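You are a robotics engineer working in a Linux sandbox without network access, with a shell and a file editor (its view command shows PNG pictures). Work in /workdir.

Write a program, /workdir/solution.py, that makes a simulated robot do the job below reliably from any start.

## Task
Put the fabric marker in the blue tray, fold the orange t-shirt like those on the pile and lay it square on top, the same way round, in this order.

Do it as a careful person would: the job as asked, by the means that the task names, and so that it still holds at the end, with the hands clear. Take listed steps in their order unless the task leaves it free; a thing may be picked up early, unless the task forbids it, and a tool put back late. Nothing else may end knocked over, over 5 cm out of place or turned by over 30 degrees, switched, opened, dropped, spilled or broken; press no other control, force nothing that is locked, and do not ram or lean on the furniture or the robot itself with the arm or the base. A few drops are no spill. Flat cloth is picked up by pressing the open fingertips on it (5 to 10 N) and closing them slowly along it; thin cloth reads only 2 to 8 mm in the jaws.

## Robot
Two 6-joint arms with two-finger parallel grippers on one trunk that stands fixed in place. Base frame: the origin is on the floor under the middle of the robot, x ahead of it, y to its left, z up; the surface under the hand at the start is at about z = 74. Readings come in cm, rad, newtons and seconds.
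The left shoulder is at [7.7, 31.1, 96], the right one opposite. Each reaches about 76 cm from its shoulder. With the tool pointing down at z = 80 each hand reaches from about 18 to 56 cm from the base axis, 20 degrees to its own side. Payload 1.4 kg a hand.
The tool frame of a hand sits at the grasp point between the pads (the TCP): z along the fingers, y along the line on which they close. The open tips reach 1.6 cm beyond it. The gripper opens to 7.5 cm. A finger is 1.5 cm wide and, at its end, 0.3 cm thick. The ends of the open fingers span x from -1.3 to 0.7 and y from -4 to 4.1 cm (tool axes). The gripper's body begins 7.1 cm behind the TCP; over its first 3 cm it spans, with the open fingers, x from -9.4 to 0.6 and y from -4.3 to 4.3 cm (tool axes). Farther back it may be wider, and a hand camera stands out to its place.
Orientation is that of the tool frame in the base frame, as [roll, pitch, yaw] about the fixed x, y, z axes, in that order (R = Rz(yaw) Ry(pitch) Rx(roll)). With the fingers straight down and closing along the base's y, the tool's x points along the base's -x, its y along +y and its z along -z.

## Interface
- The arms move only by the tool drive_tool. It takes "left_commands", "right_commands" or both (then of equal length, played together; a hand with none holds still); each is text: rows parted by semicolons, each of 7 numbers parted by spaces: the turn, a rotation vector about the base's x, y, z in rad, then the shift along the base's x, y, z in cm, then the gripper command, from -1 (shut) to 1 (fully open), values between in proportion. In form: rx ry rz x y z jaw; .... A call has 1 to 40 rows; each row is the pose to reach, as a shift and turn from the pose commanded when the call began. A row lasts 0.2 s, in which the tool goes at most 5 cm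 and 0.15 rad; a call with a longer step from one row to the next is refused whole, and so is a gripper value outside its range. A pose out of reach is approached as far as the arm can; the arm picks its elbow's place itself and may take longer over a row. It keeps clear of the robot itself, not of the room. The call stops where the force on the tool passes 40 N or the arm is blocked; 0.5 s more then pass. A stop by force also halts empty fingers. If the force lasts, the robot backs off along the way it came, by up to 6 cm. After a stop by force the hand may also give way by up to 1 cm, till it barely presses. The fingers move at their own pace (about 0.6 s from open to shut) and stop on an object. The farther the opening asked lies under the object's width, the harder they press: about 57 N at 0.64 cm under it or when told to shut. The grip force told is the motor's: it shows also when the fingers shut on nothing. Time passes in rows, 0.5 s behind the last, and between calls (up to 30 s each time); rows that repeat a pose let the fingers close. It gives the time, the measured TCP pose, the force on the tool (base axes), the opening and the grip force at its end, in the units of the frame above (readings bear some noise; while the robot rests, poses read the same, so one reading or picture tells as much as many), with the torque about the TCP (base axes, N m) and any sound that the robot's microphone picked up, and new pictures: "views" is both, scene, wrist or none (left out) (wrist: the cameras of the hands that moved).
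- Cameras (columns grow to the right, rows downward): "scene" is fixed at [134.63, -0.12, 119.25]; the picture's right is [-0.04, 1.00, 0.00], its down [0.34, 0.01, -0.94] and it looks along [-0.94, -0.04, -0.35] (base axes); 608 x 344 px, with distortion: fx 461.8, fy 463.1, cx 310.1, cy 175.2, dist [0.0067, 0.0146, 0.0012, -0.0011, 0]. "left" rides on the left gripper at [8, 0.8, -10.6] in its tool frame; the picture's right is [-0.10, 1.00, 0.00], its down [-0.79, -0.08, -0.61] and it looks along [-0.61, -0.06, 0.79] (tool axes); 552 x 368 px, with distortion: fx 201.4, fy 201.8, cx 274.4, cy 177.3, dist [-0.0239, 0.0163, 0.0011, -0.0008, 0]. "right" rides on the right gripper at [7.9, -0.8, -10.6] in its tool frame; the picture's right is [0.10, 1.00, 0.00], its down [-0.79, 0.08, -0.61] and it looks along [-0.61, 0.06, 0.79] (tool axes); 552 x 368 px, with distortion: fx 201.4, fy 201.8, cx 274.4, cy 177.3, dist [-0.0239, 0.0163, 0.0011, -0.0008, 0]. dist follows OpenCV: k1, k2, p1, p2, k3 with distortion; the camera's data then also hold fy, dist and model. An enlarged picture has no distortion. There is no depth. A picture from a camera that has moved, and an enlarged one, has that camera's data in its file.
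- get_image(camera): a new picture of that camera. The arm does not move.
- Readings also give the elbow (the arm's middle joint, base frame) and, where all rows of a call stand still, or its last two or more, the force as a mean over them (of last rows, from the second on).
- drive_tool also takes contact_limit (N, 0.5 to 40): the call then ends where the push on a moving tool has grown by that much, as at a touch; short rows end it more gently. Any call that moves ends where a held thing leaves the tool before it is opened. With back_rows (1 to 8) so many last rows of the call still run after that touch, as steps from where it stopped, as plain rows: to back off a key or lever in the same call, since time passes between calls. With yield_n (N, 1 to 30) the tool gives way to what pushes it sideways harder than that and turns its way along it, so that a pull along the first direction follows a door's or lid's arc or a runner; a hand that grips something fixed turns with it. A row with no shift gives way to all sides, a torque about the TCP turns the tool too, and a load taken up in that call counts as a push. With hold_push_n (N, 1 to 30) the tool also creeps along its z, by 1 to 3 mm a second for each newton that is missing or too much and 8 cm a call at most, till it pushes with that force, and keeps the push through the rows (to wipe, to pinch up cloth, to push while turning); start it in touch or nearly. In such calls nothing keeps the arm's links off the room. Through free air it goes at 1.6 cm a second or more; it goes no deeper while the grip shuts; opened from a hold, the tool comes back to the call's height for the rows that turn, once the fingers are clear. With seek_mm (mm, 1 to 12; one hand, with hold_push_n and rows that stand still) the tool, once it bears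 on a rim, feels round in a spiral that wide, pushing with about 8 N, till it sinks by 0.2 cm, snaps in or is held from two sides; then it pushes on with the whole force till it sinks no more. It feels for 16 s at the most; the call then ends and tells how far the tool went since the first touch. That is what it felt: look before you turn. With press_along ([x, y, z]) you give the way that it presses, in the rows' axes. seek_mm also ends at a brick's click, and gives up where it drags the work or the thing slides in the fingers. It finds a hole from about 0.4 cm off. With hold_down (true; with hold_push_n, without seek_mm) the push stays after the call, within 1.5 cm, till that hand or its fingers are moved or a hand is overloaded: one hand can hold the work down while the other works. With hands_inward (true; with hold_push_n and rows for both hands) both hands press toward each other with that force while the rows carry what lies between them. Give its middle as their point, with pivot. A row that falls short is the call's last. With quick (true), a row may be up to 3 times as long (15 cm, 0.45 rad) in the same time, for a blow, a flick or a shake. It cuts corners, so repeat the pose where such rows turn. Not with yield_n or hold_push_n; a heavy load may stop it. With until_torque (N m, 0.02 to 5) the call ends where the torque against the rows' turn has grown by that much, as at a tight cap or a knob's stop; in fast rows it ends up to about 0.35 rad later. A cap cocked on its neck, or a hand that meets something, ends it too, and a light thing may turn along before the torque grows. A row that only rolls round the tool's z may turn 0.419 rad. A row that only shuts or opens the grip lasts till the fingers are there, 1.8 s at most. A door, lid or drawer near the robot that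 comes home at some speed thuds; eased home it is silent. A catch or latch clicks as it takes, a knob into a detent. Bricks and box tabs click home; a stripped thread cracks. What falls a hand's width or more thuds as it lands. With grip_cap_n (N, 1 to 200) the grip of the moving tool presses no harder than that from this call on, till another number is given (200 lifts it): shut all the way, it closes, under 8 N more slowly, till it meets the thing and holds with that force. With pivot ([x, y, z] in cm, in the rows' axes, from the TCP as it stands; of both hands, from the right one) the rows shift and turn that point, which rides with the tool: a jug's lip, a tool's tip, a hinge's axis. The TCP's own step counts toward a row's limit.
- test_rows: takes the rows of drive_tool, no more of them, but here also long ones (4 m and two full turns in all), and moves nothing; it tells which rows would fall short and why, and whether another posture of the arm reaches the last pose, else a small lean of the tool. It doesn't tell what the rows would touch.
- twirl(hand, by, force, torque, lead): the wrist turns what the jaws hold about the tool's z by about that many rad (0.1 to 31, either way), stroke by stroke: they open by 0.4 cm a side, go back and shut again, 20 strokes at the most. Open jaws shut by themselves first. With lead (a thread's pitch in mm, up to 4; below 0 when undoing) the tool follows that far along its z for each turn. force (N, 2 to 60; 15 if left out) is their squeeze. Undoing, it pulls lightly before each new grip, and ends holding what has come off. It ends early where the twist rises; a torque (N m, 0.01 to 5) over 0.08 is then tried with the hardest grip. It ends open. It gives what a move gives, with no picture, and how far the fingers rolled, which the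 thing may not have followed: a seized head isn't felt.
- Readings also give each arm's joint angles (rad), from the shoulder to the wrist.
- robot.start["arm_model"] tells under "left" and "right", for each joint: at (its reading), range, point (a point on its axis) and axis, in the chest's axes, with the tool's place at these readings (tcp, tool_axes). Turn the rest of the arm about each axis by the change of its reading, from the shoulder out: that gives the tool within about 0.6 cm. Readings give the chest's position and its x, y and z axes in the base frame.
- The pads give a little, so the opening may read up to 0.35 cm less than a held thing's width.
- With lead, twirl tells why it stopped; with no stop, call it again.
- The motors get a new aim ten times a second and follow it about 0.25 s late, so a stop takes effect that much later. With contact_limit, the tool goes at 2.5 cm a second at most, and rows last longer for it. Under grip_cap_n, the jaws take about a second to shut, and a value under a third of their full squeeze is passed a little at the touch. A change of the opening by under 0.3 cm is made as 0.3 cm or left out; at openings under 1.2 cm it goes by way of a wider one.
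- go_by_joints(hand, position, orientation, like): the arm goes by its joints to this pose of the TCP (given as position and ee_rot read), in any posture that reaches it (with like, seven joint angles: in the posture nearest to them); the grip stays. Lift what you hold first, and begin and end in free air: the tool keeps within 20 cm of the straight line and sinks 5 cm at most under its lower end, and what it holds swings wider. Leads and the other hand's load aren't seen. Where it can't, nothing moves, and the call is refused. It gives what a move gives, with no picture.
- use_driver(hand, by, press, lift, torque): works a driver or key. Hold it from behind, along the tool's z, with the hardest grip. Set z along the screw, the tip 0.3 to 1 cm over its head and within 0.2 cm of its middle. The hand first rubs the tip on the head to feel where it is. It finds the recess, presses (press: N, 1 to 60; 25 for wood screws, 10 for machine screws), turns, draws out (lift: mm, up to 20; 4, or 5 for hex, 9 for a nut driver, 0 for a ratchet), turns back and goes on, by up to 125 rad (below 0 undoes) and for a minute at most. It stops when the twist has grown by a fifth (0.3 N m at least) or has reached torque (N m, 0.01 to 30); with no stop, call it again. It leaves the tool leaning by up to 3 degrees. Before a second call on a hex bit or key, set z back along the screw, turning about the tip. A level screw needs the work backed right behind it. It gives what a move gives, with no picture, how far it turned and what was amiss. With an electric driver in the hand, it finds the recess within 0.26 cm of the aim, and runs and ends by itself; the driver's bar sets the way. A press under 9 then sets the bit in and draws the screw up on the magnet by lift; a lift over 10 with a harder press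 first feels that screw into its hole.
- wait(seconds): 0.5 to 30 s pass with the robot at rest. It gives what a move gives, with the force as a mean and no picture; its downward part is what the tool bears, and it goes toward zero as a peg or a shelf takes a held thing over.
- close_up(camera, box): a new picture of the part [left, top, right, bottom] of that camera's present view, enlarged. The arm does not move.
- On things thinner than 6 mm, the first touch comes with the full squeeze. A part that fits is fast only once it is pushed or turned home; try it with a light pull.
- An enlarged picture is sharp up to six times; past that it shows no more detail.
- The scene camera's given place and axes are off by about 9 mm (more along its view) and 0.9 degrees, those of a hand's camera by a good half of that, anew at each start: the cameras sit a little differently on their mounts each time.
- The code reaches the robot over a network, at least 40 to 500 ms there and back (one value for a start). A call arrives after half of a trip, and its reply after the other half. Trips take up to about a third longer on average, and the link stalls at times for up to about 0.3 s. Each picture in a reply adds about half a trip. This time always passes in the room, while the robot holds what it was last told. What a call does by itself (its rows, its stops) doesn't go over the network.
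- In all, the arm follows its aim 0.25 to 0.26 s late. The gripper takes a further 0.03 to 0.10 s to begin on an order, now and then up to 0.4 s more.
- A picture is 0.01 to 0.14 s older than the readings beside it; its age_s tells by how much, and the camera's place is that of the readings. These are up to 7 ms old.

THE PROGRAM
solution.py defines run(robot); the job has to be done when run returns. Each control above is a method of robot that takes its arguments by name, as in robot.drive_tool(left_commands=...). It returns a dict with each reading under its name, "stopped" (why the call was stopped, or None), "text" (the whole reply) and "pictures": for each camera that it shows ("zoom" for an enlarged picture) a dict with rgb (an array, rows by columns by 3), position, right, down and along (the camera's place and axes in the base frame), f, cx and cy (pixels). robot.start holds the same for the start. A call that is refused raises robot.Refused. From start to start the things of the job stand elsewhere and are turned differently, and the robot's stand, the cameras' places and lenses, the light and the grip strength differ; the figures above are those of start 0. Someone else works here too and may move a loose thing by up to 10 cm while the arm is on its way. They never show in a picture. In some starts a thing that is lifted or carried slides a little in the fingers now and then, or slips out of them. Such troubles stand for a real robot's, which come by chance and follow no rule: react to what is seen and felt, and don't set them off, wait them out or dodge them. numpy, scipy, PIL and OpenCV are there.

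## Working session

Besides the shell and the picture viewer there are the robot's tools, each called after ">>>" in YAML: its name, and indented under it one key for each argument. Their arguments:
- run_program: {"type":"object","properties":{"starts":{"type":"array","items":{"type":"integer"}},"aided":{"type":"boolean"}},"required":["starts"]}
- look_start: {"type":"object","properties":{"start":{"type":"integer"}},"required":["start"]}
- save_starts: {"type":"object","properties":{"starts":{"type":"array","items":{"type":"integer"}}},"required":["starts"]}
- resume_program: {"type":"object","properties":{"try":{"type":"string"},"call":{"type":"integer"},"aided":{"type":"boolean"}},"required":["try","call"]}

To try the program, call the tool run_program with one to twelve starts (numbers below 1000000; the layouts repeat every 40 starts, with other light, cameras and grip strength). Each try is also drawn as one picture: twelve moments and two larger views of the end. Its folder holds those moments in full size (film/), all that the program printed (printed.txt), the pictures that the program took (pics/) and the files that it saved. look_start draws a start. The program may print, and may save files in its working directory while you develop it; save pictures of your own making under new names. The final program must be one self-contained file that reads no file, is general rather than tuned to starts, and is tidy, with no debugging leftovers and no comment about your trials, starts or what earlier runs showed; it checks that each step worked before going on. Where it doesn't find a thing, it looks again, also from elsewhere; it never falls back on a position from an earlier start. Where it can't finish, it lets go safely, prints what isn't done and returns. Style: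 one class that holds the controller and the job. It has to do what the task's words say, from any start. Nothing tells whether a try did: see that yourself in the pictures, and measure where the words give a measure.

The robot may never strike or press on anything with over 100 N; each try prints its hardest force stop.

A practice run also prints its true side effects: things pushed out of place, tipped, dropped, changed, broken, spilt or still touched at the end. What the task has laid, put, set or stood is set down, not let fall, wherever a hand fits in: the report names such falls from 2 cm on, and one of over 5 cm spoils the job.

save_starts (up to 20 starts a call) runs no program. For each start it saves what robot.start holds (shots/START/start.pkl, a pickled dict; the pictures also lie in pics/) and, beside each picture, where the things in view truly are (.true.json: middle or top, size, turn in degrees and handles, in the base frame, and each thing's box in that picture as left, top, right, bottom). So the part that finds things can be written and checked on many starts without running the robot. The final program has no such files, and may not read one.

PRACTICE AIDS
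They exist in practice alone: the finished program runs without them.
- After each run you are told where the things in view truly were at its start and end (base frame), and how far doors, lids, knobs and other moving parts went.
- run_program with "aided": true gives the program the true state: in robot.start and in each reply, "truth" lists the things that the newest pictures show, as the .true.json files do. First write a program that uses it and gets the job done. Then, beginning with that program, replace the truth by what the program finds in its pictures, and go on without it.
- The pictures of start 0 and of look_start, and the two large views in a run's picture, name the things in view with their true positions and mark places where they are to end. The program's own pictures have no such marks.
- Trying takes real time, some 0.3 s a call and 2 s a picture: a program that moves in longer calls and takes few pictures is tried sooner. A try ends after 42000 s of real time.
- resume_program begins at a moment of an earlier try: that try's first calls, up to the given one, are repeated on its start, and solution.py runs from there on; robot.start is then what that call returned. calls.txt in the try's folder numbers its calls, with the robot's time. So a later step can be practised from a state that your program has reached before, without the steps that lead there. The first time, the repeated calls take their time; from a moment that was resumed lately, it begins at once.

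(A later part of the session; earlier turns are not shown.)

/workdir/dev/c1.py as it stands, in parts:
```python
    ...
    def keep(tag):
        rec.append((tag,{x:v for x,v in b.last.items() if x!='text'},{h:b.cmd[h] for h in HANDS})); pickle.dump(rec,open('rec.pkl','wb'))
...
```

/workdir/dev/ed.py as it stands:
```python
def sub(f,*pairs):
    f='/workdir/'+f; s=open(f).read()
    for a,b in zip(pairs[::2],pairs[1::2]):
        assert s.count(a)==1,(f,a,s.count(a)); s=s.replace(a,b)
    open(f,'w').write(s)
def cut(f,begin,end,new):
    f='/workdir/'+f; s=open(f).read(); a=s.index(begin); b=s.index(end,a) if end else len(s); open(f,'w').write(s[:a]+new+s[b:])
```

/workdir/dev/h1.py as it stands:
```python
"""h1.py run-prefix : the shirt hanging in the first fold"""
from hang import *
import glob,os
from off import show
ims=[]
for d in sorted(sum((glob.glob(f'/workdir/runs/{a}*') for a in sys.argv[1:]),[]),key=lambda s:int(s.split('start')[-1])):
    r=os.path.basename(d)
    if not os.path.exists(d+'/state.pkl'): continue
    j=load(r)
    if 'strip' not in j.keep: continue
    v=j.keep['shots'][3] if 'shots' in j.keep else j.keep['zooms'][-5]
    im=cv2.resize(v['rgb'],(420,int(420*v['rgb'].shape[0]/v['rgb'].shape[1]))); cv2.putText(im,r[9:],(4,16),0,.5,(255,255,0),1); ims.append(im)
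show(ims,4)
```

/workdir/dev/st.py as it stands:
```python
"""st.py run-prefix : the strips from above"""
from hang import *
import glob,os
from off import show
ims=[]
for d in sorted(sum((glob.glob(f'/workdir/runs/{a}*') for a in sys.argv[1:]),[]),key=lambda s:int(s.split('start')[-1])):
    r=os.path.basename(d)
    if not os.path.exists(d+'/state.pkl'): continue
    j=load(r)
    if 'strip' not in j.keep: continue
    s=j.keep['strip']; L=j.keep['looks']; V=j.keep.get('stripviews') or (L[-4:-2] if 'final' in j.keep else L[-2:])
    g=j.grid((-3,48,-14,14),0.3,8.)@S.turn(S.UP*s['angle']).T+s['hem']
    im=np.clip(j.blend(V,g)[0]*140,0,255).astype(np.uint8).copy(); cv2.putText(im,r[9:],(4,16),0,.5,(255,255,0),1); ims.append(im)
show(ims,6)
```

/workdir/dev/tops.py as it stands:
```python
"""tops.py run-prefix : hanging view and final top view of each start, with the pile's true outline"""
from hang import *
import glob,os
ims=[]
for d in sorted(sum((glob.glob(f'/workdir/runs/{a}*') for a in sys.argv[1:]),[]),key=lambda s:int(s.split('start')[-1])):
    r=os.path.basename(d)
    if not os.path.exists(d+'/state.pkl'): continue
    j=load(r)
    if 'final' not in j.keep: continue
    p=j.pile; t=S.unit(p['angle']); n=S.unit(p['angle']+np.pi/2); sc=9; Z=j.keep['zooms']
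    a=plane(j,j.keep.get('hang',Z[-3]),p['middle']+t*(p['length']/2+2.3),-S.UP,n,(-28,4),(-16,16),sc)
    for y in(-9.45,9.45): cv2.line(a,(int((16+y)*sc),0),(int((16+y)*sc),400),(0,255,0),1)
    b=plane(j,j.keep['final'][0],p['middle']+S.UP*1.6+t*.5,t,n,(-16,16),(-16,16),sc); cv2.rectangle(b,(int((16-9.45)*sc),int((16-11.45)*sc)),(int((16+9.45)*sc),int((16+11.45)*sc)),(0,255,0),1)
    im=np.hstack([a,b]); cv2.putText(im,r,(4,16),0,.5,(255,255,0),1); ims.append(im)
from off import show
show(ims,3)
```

>>> run_program:
  starts: [21,22,23,26,27,28,29,30,31,32,33,36]
  aided: true

```text
start 21: the program ran to its end; ended at 180 s after 88 calls; force stops 0; side effects: none; picture: runs/020_start21/film.png
truly, at the start (base frame, cm): fabric marker middle [37.6, 26.2, 74.8], turned 4.0 degrees; blue tray top [55.3, -41.2, 74.4], turned -105.0 degrees; orange t-shirt middle [42.8, 1.0, 74.2], its own corners (two of the hem, then the upper outer ends) [[18.5, 16.0, 74.2], [20.9, -17.2, 74.2], [56.0, -23.3, 74.3], [52.5, 27.0, 74.3]], the middle of its top edge [63.1, 2.5, 74.2], 100% lying open; folded orange t-shirt middle [30.5, -34.2, 79.2], turned -92.0 degrees; folded orange t-shirt middle [30.3, -34.3, 77.1], turned -91.0 degrees; folded orange t-shirt middle [30.9, -35.1, 75.0], turned -94.0 degrees
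truly, at the end (base frame, cm): fabric marker middle [54.8, -41.0, 75.2], turned 75.0 degrees; blue tray top [55.3, -41.2, 74.4], turned -105.0 degrees; orange t-shirt middle [29.8, -33.9, 81.6], its own corners (two of the hem, then the upper outer ends) [[38.2, -29.9, 81.3], [38.6, -37.7, 80.7], [34.0, -32.9, 80.9], [36.1, -38.7, 82.2]], the middle of its top edge [41.3, -34.1, 80.4], 29% lying open; folded orange t-shirt middle [30.5, -34.2, 79.2], turned -92.0 degrees; folded orange t-shirt middle [30.3, -34.3, 77.1], turned -91.0 degrees; folded orange t-shirt middle [30.9, -35.1, 75.0], turned -94.0 degrees; blue tray middle [55.3, -41.2, 75.5], turned -105.0 degrees

start 22: the program ran to its end; ended at 184 s after 90 calls; force stops 0; side effects: none; picture: runs/020_start22/film.png
truly, at the start (base frame, cm): fabric marker middle [55.3, 36.5, 74.8], turned 2.0 degrees; blue tray top [53.8, -39.1, 74.4], turned -84.0 degrees; orange t-shirt middle [42.8, 1.0, 74.2], its own corners (two of the hem, then the upper outer ends) [[18.5, 16.0, 74.2], [20.9, -17.2, 74.2], [56.0, -23.3, 74.3], [52.5, 27.0, 74.3]], the middle of its top edge [63.1, 2.5, 74.2], 100% lying open; folded orange t-shirt middle [30.8, -30.4, 79.2], turned -87.0 degrees; folded orange t-shirt middle [30.9, -30.2, 77.1], turned -86.0 degrees; folded orange t-shirt middle [31.5, -30.9, 75.0], turned -89.0 degrees; blue tray middle [53.8, -39.1, 75.5], turned -84.0 degrees
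truly, at the end (base frame, cm): fabric marker middle [53.5, -39.5, 75.2], turned -84.0 degrees; blue tray top [53.8, -39.1, 74.4], turned -84.0 degrees; orange t-shirt middle [30.1, -30.5, 81.6], its own corners (two of the hem, then the upper outer ends) [[35.5, -25.6, 80.8], [38.4, -37.1, 80.7], [34.8, -28.6, 81.3], [37.9, -31.8, 80.9]], the middle of its top edge [41.1, -27.8, 80.4], 30% lying open; folded orange t-shirt middle [30.8, -30.4, 79.2], turned -87.0 degrees; folded orange t-shirt middle [30.9, -30.2, 77.1], turned -86.0 degrees; folded orange t-shirt middle [31.5, -30.9, 75.0], turned -89.0 degrees; blue tray middle [53.8, -39.1, 75.5], turned -84.0 degrees

start 23: the program ran to its end; ended at 204 s after 92 calls; force stops 0; side effects: none; picture: runs/020_start23/film.png
truly, at the start (base frame, cm): fabric marker middle [56.4, 33.1, 74.8], turned 3.0 degrees; blue tray top [54.0, -35.9, 74.4], turned -96.0 degrees; orange t-shirt middle [42.8, 1.0, 74.2], its own corners (two of the hem, then the upper outer ends) [[18.5, 16.0, 74.2], [20.9, -17.2, 74.2], [56.0, -23.3, 74.3], [52.5, 27.0, 74.3]], the middle of its top edge [63.1, 2.5, 74.2], 100% lying open; folded orange t-shirt middle [31.6, -35.3, 79.2], turned -97.0 degrees; folded orange t-shirt middle [31.4, -35.8, 77.1], turned -96.0 degrees; folded orange t-shirt middle [31.9, -36.6, 75.0], turned -99.0 degrees; blue tray middle [54.0, -35.9, 75.5], turned -96.0 degrees
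truly, at the end (base frame, cm): fabric marker middle [53.5, -35.4, 75.2], turned -95.0 degrees; blue tray top [53.8, -35.9, 74.4], turned -95.0 degrees; orange t-shirt middle [29.7, -36.7, 81.7], its own corners (two of the hem, then the upper outer ends) [[38.2, -36.9, 81.4], [34.4, -42.2, 80.4], [33.2, -34.7, 82.0], [33.4, -40.6, 82.5]], the middle of its top edge [41.9, -36.8, 80.4], 28% lying open; folded orange t-shirt middle [31.6, -35.3, 79.2], turned -97.0 degrees; folded orange t-shirt middle [31.4, -35.8, 77.1], turned -96.0 degrees; folded orange t-shirt middle [31.9, -36.6, 75.0], turned -99.0 degrees; blue tray middle [53.8, -35.9, 75.5], turned -95.0 degrees

start 26: the program ran to its end; ended at 157 s after 75 calls; force stops 0; side effects: crew tee is still touched; picture: runs/020_start26/film.png
truly, at the start (base frame, cm): fabric marker middle [42.2, 35.8, 74.8], turned -49.0 degrees; blue tray top [57.0, -37.2, 74.4], turned -83.0 degrees; orange t-shirt middle [42.8, 1.0, 74.2], its own corners (two of the hem, then the upper outer ends) [[18.5, 16.0, 74.2], [20.9, -17.2, 74.2], [56.0, -23.3, 74.3], [52.5, 27.0, 74.3]], the middle of its top edge [63.1, 2.5, 74.2], 100% lying open; folded orange t-shirt middle [30.5, -37.5, 79.2], turned -90.0 degrees; folded orange t-shirt middle [30.6, -37.4, 77.1], turned -89.0 degrees; folded orange t-shirt middle [31.0, -38.1, 75.0], turned -91.0 degrees; blue tray middle [57.0, -37.2, 75.5], turned -83.0 degrees
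truly, at the end (base frame, cm): fabric marker middle [56.2, -36.7, 75.2], turned -83.0 degrees; blue tray top [56.6, -37.3, 74.4], turned -83.0 degrees; orange t-shirt middle [45.6, 0.9, 84.8], its own corners (two of the hem, then the upper outer ends) [[39.0, -2.7, 74.2], [48.1, -1.5, 76.6], [46.7, 1.5, 82.9], [44.4, 0.1, 74.7]], the middle of its top edge [53.8, 1.3, 77.9], 13% lying open; blue tray middle [56.6, -37.3, 75.5], turned -83.0 degrees; folded orange t-shirt middle [30.5, -37.5, 79.2], turned -90.0 degrees; folded orange t-shirt middle [30.6, -37.4, 77.1], turned -89.0 degrees

start 27: the program ran to its end; ended at 208 s after 90 calls; force stops 0; side effects: none; picture: runs/020_start27/film.png
truly, at the start (base frame, cm): fabric marker middle [38.1, 29.2, 74.8], turned 2.0 degrees; blue tray top [58.8, -40.5, 74.4], turned -83.0 degrees; orange t-shirt middle [42.8, 1.0, 74.2], its own corners (two of the hem, then the upper outer ends) [[18.5, 16.0, 74.2], [20.9, -17.2, 74.2], [56.0, -23.3, 74.3], [52.5, 27.0, 74.3]], the middle of its top edge [63.1, 2.5, 74.2], 100% lying open; folded orange t-shirt middle [31.0, -34.0, 79.2], turned -99.0 degrees; folded orange t-shirt middle [30.8, -34.5, 77.1], turned -97.0 degrees; folded orange t-shirt middle [31.3, -35.4, 75.0], turned -100.0 degrees
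truly, at the end (base frame, cm): fabric marker middle [58.0, -39.9, 75.2], turned -83.0 degrees; blue tray top [58.7, -40.5, 74.4], turned -83.0 degrees; orange t-shirt middle [29.6, -33.8, 81.6], its own corners (two of the hem, then the upper outer ends) [[39.6, -28.7, 80.5], [38.0, -41.0, 81.4], [34.3, -33.0, 80.8], [34.2, -40.5, 83.3]], the middle of its top edge [40.6, -35.5, 80.5], 28% lying open; folded orange t-shirt middle [30.9, -34.0, 79.2], turned -99.0 degrees; folded orange t-shirt middle [30.8, -34.5, 77.1], turned -97.0 degrees; folded orange t-shirt middle [31.3, -35.4, 75.0], turned -100.0 degrees; blue tray middle [58.7, -40.5, 75.5], turned -83.0 degrees

start 28: the program ran to its end; ended at 184 s after 94 calls; force stops 0; side effects: none; picture: runs/020_start28/film.png
truly, at the start (base frame, cm): fabric marker middle [54.1, 37.0, 74.8], turned 7.0 degrees; blue tray top [59.5, -37.8, 74.4], turned -104.0 degrees; orange t-shirt middle [42.8, 1.0, 74.2], its own corners (two of the hem, then the upper outer ends) [[18.5, 16.0, 74.2], [20.9, -17.2, 74.2], [56.0, -23.3, 74.3], [52.5, 27.0, 74.3]], the middle of its top edge [63.1, 2.5, 74.2], 100% lying open; folded orange t-shirt middle [31.4, -28.8, 79.2], turned -94.0 degrees; folded orange t-shirt middle [31.2, -29.1, 77.1], turned -93.0 degrees; folded orange t-shirt middle [31.8, -29.9, 75.0], turned -96.0 degrees; blue tray middle [59.5, -37.8, 75.5], turned -104.0 degrees
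truly, at the end (base frame, cm): fabric marker middle [58.9, -37.8, 75.2], turned 75.0 degrees; blue tray top [59.2, -37.7, 74.4], turned -104.0 degrees; orange t-shirt middle [30.3, -28.7, 81.8], its own corners (two of the hem, then the upper outer ends) [[38.2, -25.8, 82.1], [36.8, -35.6, 80.6], [36.6, -26.8, 80.8], [36.3, -32.7, 82.8]], the middle of its top edge [41.7, -29.3, 80.4], 28% lying open; folded orange t-shirt middle [31.4, -28.8, 79.2], turned -94.0 degrees; folded orange t-shirt middle [31.2, -29.1, 77.1], turned -93.0 degrees; folded orange t-shirt middle [31.8, -29.9, 75.0], turned -96.0 degrees; blue tray middle [59.2, -37.7, 75.5], turned -104.0 degrees

start 29: the program ran to its end; ended at 212 s after 90 calls; force stops 0; side effects: none; picture: runs/020_start29/film.png
truly, at the start (base frame, cm): fabric marker middle [38.3, 25.3, 74.8], turned 0.0 degrees; blue tray top [66.2, -30.7, 74.4], turned -101.0 degrees; orange t-shirt middle [42.8, 1.0, 74.2], its own corners (two of the hem, then the upper outer ends) [[18.5, 16.0, 74.2], [20.9, -17.2, 74.2], [56.0, -23.3, 74.3], [52.5, 27.0, 74.3]], the middle of its top edge [63.1, 2.5, 74.2], 100% lying open; folded orange t-shirt middle [32.3, -34.1, 79.2], turned -88.0 degrees; folded orange t-shirt middle [32.4, -33.8, 77.1], turned -86.0 degrees; folded orange t-shirt middle [33.1, -34.6, 75.0], turned -89.0 degrees
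truly, at the end (base frame, cm): fabric marker middle [65.2, -31.3, 75.2], turned 78.0 degrees; blue tray top [65.5, -30.7, 74.4], turned -100.0 degrees; orange t-shirt middle [31.0, -34.2, 81.7], its own corners (two of the hem, then the upper outer ends) [[39.4, -28.1, 80.6], [38.9, -38.3, 80.7], [34.2, -31.7, 81.6], [37.3, -39.4, 81.9]], the middle of its top edge [42.9, -33.2, 80.4], 28% lying open; folded orange t-shirt middle [32.3, -34.1, 79.2], turned -88.0 degrees; folded orange t-shirt middle [32.4, -33.8, 77.1], turned -86.0 degrees; folded orange t-shirt middle [33.1, -34.6, 75.0], turned -89.0 degrees

start 30: the program ran to its end; ended at 189 s after 89 calls; force stops 0; side effects: none; picture: runs/020_start30/film.png
truly, at the start (base frame, cm): fabric marker middle [37.0, 30.5, 74.8], turned -17.0 degrees; blue tray top [63.6, -37.1, 74.4], turned -118.0 degrees; orange t-shirt middle [42.8, 1.0, 74.2], its own corners (two of the hem, then the upper outer ends) [[18.5, 16.0, 74.2], [20.9, -17.2, 74.2], [56.0, -23.3, 74.3], [52.5, 27.0, 74.3]], the middle of its top edge [63.1, 2.5, 74.2], 100% lying open; folded orange t-shirt middle [31.7, -35.7, 79.2], turned -86.0 degrees; folded orange t-shirt middle [31.7, -35.4, 77.1], turned -85.0 degrees; folded orange t-shirt middle [32.4, -36.1, 75.0], turned -88.0 degrees
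truly, at the end (base frame, cm): fabric marker middle [61.4, -36.6, 75.2], turned 56.0 degrees; blue tray top [62.8, -36.9, 74.4], turned -119.0 degrees; orange t-shirt middle [31.1, -35.3, 81.7], its own corners (two of the hem, then the upper outer ends) [[38.0, -30.7, 81.2], [39.9, -43.0, 81.2], [35.7, -33.8, 81.5], [37.8, -37.5, 80.9]], the middle of its top edge [42.8, -32.8, 80.3], 30% lying open; folded orange t-shirt middle [31.7, -35.7, 79.2], turned -86.0 degrees; folded orange t-shirt middle [31.7, -35.4, 77.1], turned -85.0 degrees; folded orange t-shirt middle [32.4, -36.1, 75.0], turned -88.0 degrees

start 31: the program ran to its end; ended at 192 s after 88 calls; force stops 0; side effects: none; picture: runs/020_start31/film.png
truly, at the start (base frame, cm): fabric marker middle [50.2, 36.1, 74.8], turned -39.0 degrees; blue tray top [61.2, -38.5, 74.4], turned -97.0 degrees; orange t-shirt middle [42.8, 1.0, 74.2], its own corners (two of the hem, then the upper outer ends) [[18.5, 16.0, 74.2], [20.9, -17.2, 74.2], [56.0, -23.3, 74.3], [52.5, 27.0, 74.3]], the middle of its top edge [63.1, 2.5, 74.2], 100% lying open; folded orange t-shirt middle [31.6, -37.3, 79.2], turned -90.0 degrees; folded orange t-shirt middle [31.7, -37.2, 77.1], turned -89.0 degrees; folded orange t-shirt middle [32.1, -38.0, 75.0], turned -91.0 degrees; blue tray middle [61.2, -38.5, 75.5], turned -97.0 degrees
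truly, at the end (base frame, cm): fabric marker middle [60.3, -39.0, 75.2], turned -96.0 degrees; blue tray top [61.2, -38.5, 74.4], turned -97.0 degrees; orange t-shirt middle [30.5, -38.5, 82.0], its own corners (two of the hem, then the upper outer ends) [[37.3, -37.4, 81.6], [35.9, -44.2, 80.7], [36.1, -40.1, 81.5], [35.1, -41.9, 81.5]], the middle of its top edge [43.5, -37.8, 80.5], 28% lying open; folded orange t-shirt middle [31.6, -37.3, 79.2], turned -90.0 degrees; folded orange t-shirt middle [31.7, -37.2, 77.1], turned -89.0 degrees; folded orange t-shirt middle [32.1, -38.0, 75.0], turned -91.0 degrees

start 32: the program ran to its end; ended at 200 s after 89 calls; force stops 0; side effects: none; picture: runs/020_start32/film.png
truly, at the start (base frame, cm): fabric marker middle [36.2, 35.9, 74.8], turned -8.0 degrees; blue tray top [56.3, -38.0, 74.4], turned -70.0 degrees; orange t-shirt middle [42.8, 1.0, 74.2], its own corners (two of the hem, then the upper outer ends) [[18.5, 16.0, 74.2], [20.9, -17.2, 74.2], [56.0, -23.3, 74.3], [52.5, 27.0, 74.3]], the middle of its top edge [63.1, 2.5, 74.2], 100% lying open; folded orange t-shirt middle [31.7, -28.6, 79.2], turned -91.0 degrees; folded orange t-shirt middle [31.8, -28.5, 77.1], turned -90.0 degrees; folded orange t-shirt middle [32.2, -29.3, 75.0], turned -92.0 degrees
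truly, at the end (base frame, cm): fabric marker middle [55.5, -37.8, 75.2], turned -70.0 degrees; blue tray top [56.2, -38.0, 74.4], turned -70.0 degrees; orange t-shirt middle [31.0, -28.3, 81.7], its own corners (two of the hem, then the upper outer ends) [[41.0, -22.3, 81.0], [38.9, -34.1, 81.8], [35.8, -26.4, 81.2], [36.4, -32.8, 83.8]], the middle of its top edge [42.1, -28.5, 80.5], 28% lying open; folded orange t-shirt middle [31.7, -28.6, 79.2], turned -91.0 degrees; folded orange t-shirt middle [31.8, -28.5, 77.1], turned -90.0 degrees; folded orange t-shirt middle [32.2, -29.3, 75.0], turned -92.0 degrees; blue tray middle [56.2, -38.0, 75.5], turned -70.0 degrees

start 33: the program ran to its end; ended at 182 s after 88 calls; force stops 0; side effects: none; picture: runs/020_start33/film.png
truly, at the start (base frame, cm): fabric marker middle [40.7, 40.6, 74.8], turned -45.0 degrees; blue tray top [61.5, -37.3, 74.4], turned -66.0 degrees; orange t-shirt middle [42.8, 1.0, 74.2], its own corners (two of the hem, then the upper outer ends) [[18.5, 16.0, 74.2], [20.9, -17.2, 74.2], [56.0, -23.3, 74.3], [52.5, 27.0, 74.3]], the middle of its top edge [63.1, 2.5, 74.2], 100% lying open; folded orange t-shirt middle [30.3, -30.2, 79.2], turned -86.0 degrees; folded orange t-shirt middle [30.4, -29.8, 77.1], turned -85.0 degrees; folded orange t-shirt middle [31.1, -30.5, 75.0], turned -87.0 degrees
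truly, at the end (base frame, cm): fabric marker middle [60.9, -37.9, 75.2], turned -64.0 degrees; blue tray top [61.3, -37.5, 74.4], turned -66.0 degrees; orange t-shirt middle [28.6, -30.5, 81.6], its own corners (two of the hem, then the upper outer ends) [[36.3, -24.4, 80.6], [37.5, -38.4, 81.0], [32.4, -30.4, 80.7], [36.2, -32.5, 81.4]], the middle of its top edge [40.8, -29.6, 80.4], 29% lying open; folded orange t-shirt middle [30.3, -30.2, 79.2], turned -86.0 degrees; folded orange t-shirt middle [30.4, -29.8, 77.1], turned -85.0 degrees; folded orange t-shirt middle [31.1, -30.5, 75.0], turned -87.0 degrees

start 36: the program ran to its end; ended at 201 s after 94 calls; force stops 0; side effects: none; picture: runs/020_start36/film.png
truly, at the start (base frame, cm): fabric marker middle [44.9, 39.3, 74.8], turned -45.0 degrees; blue tray top [60.3, -35.8, 74.4], turned -57.0 degrees; orange t-shirt middle [42.8, 1.0, 74.2], its own corners (two of the hem, then the upper outer ends) [[18.5, 16.0, 74.2], [20.9, -17.2, 74.2], [56.0, -23.3, 74.3], [52.5, 27.0, 74.3]], the middle of its top edge [63.1, 2.5, 74.2], 100% lying open; folded orange t-shirt middle [31.5, -30.2, 79.2], turned -90.0 degrees; folded orange t-shirt middle [31.6, -30.1, 77.1], turned -89.0 degrees; folded orange t-shirt middle [32.0, -30.9, 75.0], turned -91.0 degrees; blue tray middle [60.3, -35.8, 75.5], turned -57.0 degrees
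truly, at the end (base frame, cm): fabric marker middle [59.7, -35.9, 75.2], turned -56.0 degrees; blue tray top [60.3, -35.8, 74.4], turned -57.0 degrees; orange t-shirt middle [29.6, -30.7, 81.7], its own corners (two of the hem, then the upper outer ends) [[36.9, -27.6, 80.7], [38.2, -35.1, 80.8], [35.4, -28.7, 81.4], [35.1, -33.3, 82.3]], the middle of its top edge [42.0, -28.7, 80.9], 29% lying open; folded orange t-shirt middle [31.5, -30.2, 79.2], turned -90.0 degrees; folded orange t-shirt middle [31.6, -30.1, 77.1], turned -89.0 degrees; folded orange t-shirt middle [32.0, -30.9, 75.0], turned -91.0 degrees; blue tray middle [60.3, -35.8, 75.5], turned -57.0 degrees
```

```bash
cd /workdir/dev && python3 ed.py && python3 - <<'E'
from ed import *
sub('dev/tops.py',"j.keep.get('hang',Z[-3])","j.keep['shots'][6]")
E
python3 tops.py 020 && cp ../pics/a.png ../pics/b.png && python3 st.py 020; tail -12 ../runs/020_start26/out.txt
```

```text
    self.fold_onto_pile(self.look_at_strip())
    ~~~~~~~~~~~~~~~~~~~^^^^^^^^^^^^^^^^^^^^^^
  File "solution.py", line 1189, in fold_onto_pile
    self.carry([pair(begin + (lifted - begin) * t, strip["angle"]) for t in eased(11)])
    ~~~~~~~~~~^^^^^^^^^^^^^^^^^^^^^^^^^^^^^^^^^^^^^^^^^^^^^^^^^^^^^^^^^^^^^^^^^^^^^^^^^
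  File "solution.py", line 1251, in carry
    try: super().carry(poses)
         ~~~~~~~~~~~~~^^^^^^^
  File "solution.py", line 1085, in carry
    raise Failed("the shirt slipped out of a hand")
<run_path>.Failed: the shirt slipped out of a hand
```

View /workdir/pics/b.png

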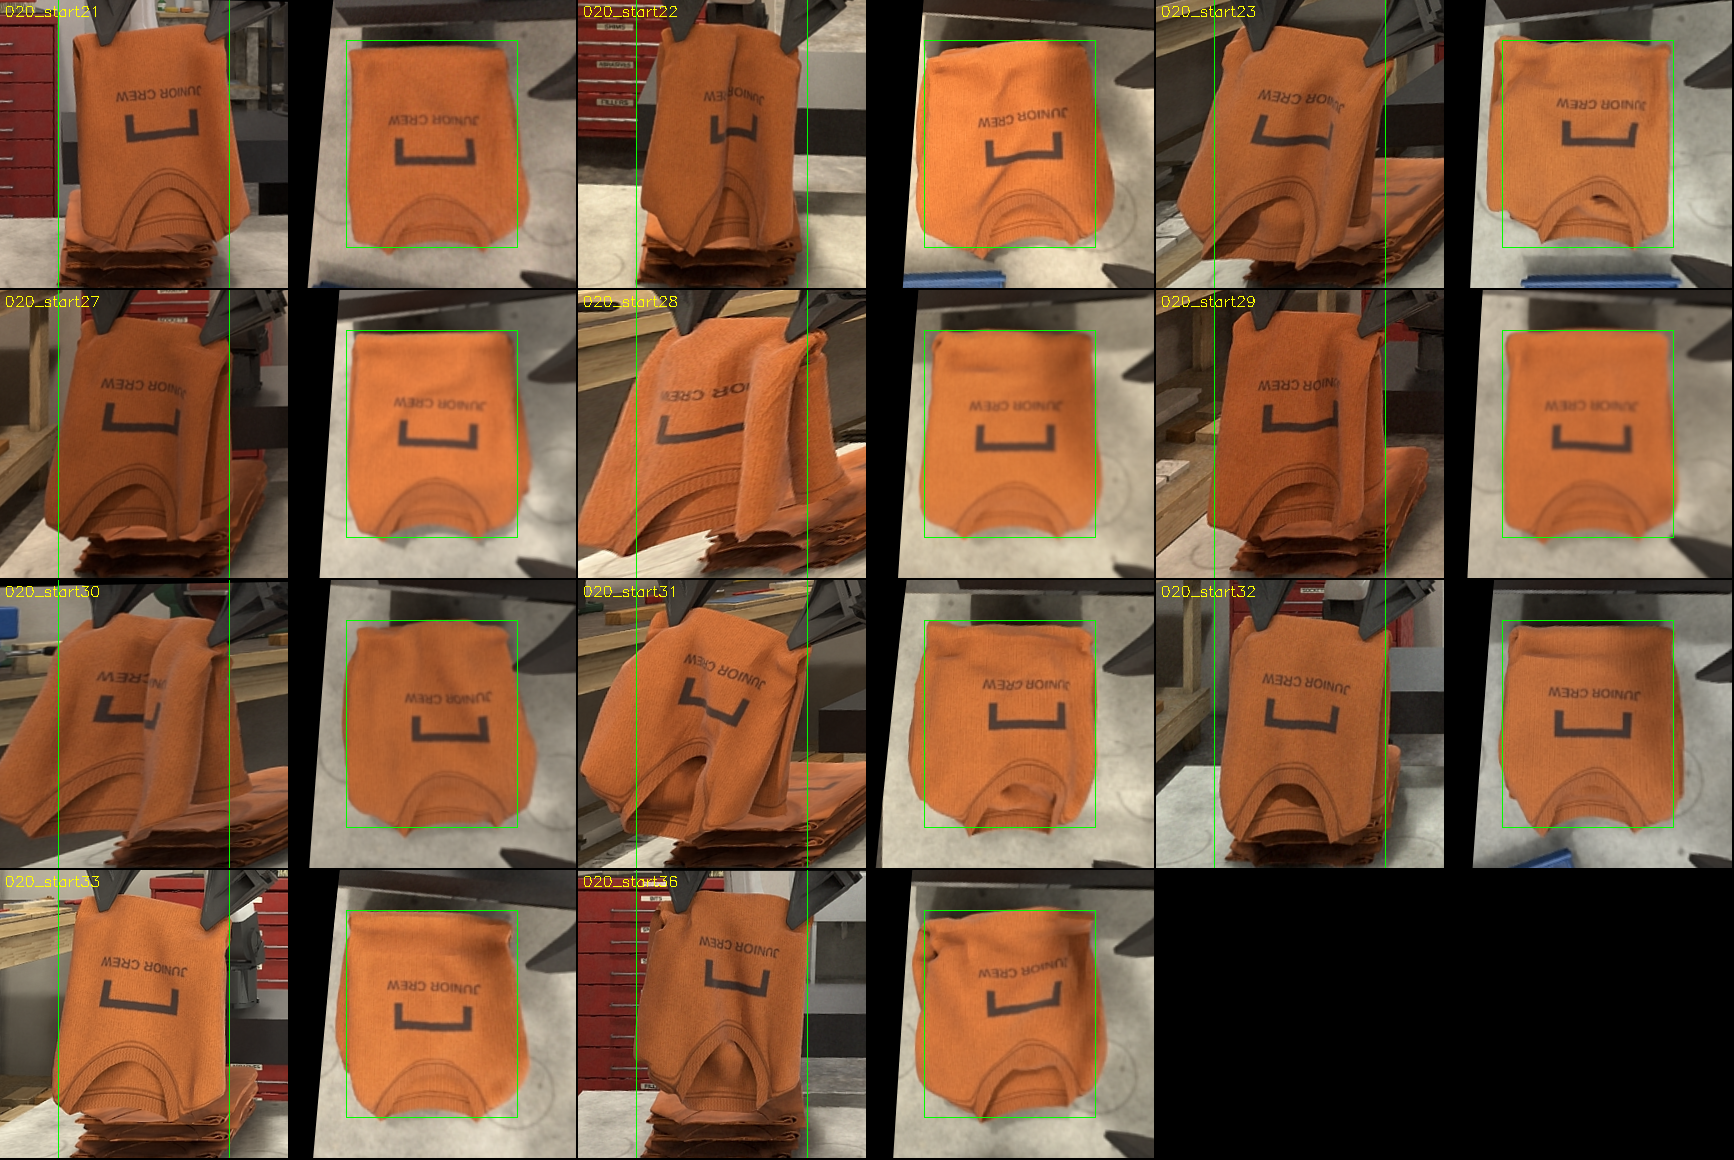

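View /workdir/pics/a.png

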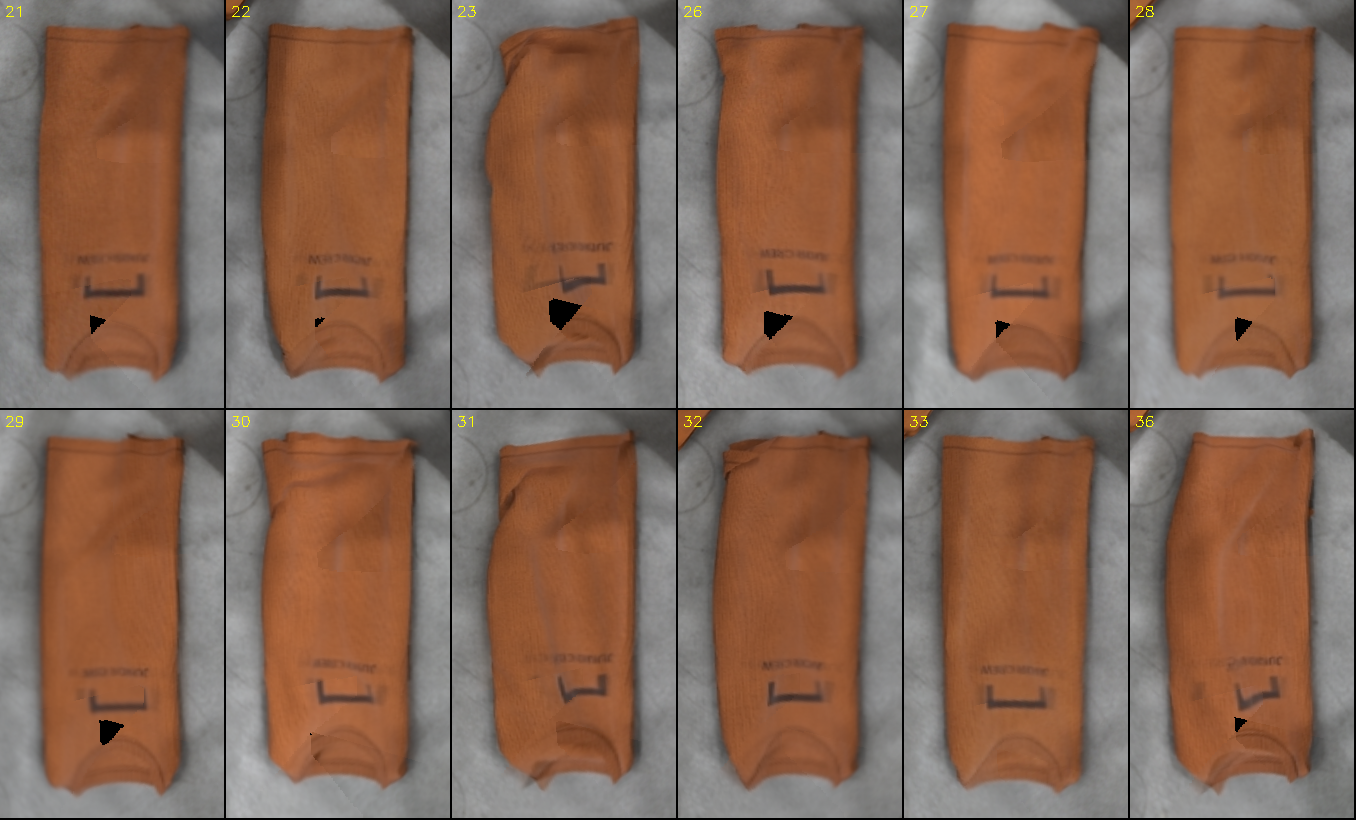

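```bash
cd /workdir/dev && python3 h1.py 020; grep -n "pinch\|press\|fold_\|let_go\|look_at\|edges" ../runs/020_start26/out.txt | cut -c1-220 | head -40; for k in 21 22 23 26 27 28 29 30 31 32 33 36; do echo $k $(grep "^press" ../runs/020_start$k/out.txt | grep -o " w[0-9.]*" | tr -d '\n'); done
```

```text
44:fold_sides:1102 t=96.0 real=370 | l [60.3 10.7 84.3] d[ 0. -0. 0.8] a1 w3.25 Fz1 | r [25. -3.8 82.9] d[-0.1 -0.1 -0.1] a0 w3.15 Fz1
47:fold_sides:1113 t=99.4 real=385 | l [60.1 10.7 76.5] d[-0.1 -0. 0. ] a0 w3.25 Fz0 | r [21.6 7.3 77. ] d[0.2 0.2 0. ] a1 w3.15 Fz2
48:pinch:1065 t=100.3 real=388 | l [60.1 10.7 76.5] d[-0.1 -0. 0.1] a1 w3.25 Fz0 | r [21.6 7.3 77.1] d[0.2 0.2 0. ] a1 w3.15 Fz0
49:press:1060 t=110.2 real=1134 | l [60.4 10.6 74.5] d[ 0.2 -0.1 0.5] a1 w0.38 Fz11 | r [21. 7. 75.1] d[-0.4 -0.1 0.4] a1 w0.33 Fz11
50:pinch:1073 t=111.9 real=1245 | l [60.3 10.7 75.2] d[ 0. -0. 0.2] a0 w0.38 Fz-0 | r [20.9 7. 75.5] d[-0.4 -0.1 -0.1] a1 w0.30 Fz0
51:fold_sides:1119 t=113.3 real=1335 | l [59.9 10.8 78.2] d[-0.3 0.1 -0.8] a1 w0.38 Fz-1 | r [21.5 4.3 78.8] d[-0.1 -0.3 -0.4] a0 w0.30 Fz-1
52:fold_sides:1134 t=117.2 real=1478 | l [ 52.3 23.3 108. ] d[-0.3 -0.2 -0.8] a16 w0.35 Fz2 | r [ 22.2 -2.2 108.8] d[ 0.3 0.1 -0. ] a34 w0.30 Fz-0
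53:fold_sides:1136 t=120.5 real=1563 | l [65.5 7.6 90.3] d[-0.4 -0.1 -0.5] a28 w0.35 Fz1 | r [ 35.5 -17.9 90.9] d[0.3 0.2 0. ] a3 w0.30 Fz-1
54:fold_sides:1137 t=124.3 real=1693 | l [53.2 22.4 75.1] d[-0.1 -0.2 -0.2] a1 w0.35 Fz1 | r [23. -3.2 75.7] d[0.3 0. 0.4] a1 w0.30 Fz2
55:let_go:1088 t=126.2 real=1735 | l [52.3 23.7 84.2] d[-0. -0. -0.1] a0 w2.45 Fz-2 | r [21.8 -1.9 84.1] d[ 0. 0.2 -0.2] a0 w2.50 Fz-2
56:look_at_strip:1161 t=129.9 real=1744 | l [30.4 15.7 96.1] d[ 0.1 -0. 0.1] a0 w7.45 Fz-0 | r [ 31.3 -28.4 97.7] d[ 0.2 -0.1 0.1] a4 w7.50 Fz-2
58:look_at_strip:1164 t=136.7 real=1762 | l [30.4 15.7 96.2] d[ 0.1 -0. 0.2] a0 w7.45 Fz-0 | r [ 52.2 -10.3 96.1] d[-0. -0. 0.1] a11 w7.50 Fz-0
62:  > edges [(2, -9.2, 9.5), (10, -8.4, 8.2), (21, -9.1, 9.0), (30, -8.5, 8.8), (38, -8.3, 8.7)]
63:fold_onto_pile:1184 t=141.0 real=1777 | l [37.3 9.1 82.8] d[-0.3 0. -0.1] a1 w5.05 Fz1 | r [48. -2.5 82.9] d[-0. -0. 0.] a0 w4.90 Fz0
64:pinch:1065 t=142.2 real=1784 | l [38.6 7.6 76.8] d[-0.4 0.1 -0.1] a1 w5.05 Fz0 | r [47. -1. 77.2] d[0.3 0.1 0.3] a1 w4.90 Fz2
65:press:1060 t=152.0 real=2211 | l [38.6 7.8 74.7] d[-0.4 0.3 0.1] a2 w1.20 Fz15 | r [46.8 -1.4 74.7] d[ 0.1 -0.4 0.2] a1 w0.85 Fz12
66:pinch:1073 t=154.2 real=2332 | l [38.7 7.7 75.2] d[-0.3 0.2 -0.3] a1 w1.20 Fz0 | r [46.8 -1.4 75.2] d[ 0.2 -0.3 -0.3] a1 w0.47 Fz-1
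67:fold_onto_pile:1189 t=156.8 real=2451 | l [38.1 7.7 97.7] d[0. 0. 0.] a0 w0.00 Fz-2 | r [47.2 -1.6 97.2] d[0. 0. 0.] a0 w0.47 Fz-2 STOP stopped in row 10 (left hand): the held ..stopped in row 10 (left hand): the held
73:    self.fold_onto_pile(self.look_at_strip())
75:  File "solution.py", line 1189, in fold_onto_pile
21 w0.39 w0.36 w0.78 w0.88
22 w0.36 w0.27 w0.48 w0.87
23 w0.28 w0.20 w0.36 w0.30 w0.66
26 w0.38 w0.33 w1.20 w0.85
27 w0.35 w0.30 w0.80 w0.60
28 w0.38 w0.34 w0.49 w0.61
29 w0.36 w0.32 w0.49 w0.63
30 w0.38 w0.31 w3.26 w3.22 w0.52 w0.47
31 w0.34 w0.31 w0.36 w0.53
32 w0.31 w0.27 w1.91 w1.83 w0.62 w0.43
33 w0.32 w0.30 w0.62 w0.57
36 w0.38 w0.27 w0.32 w0.57 w0.36
```

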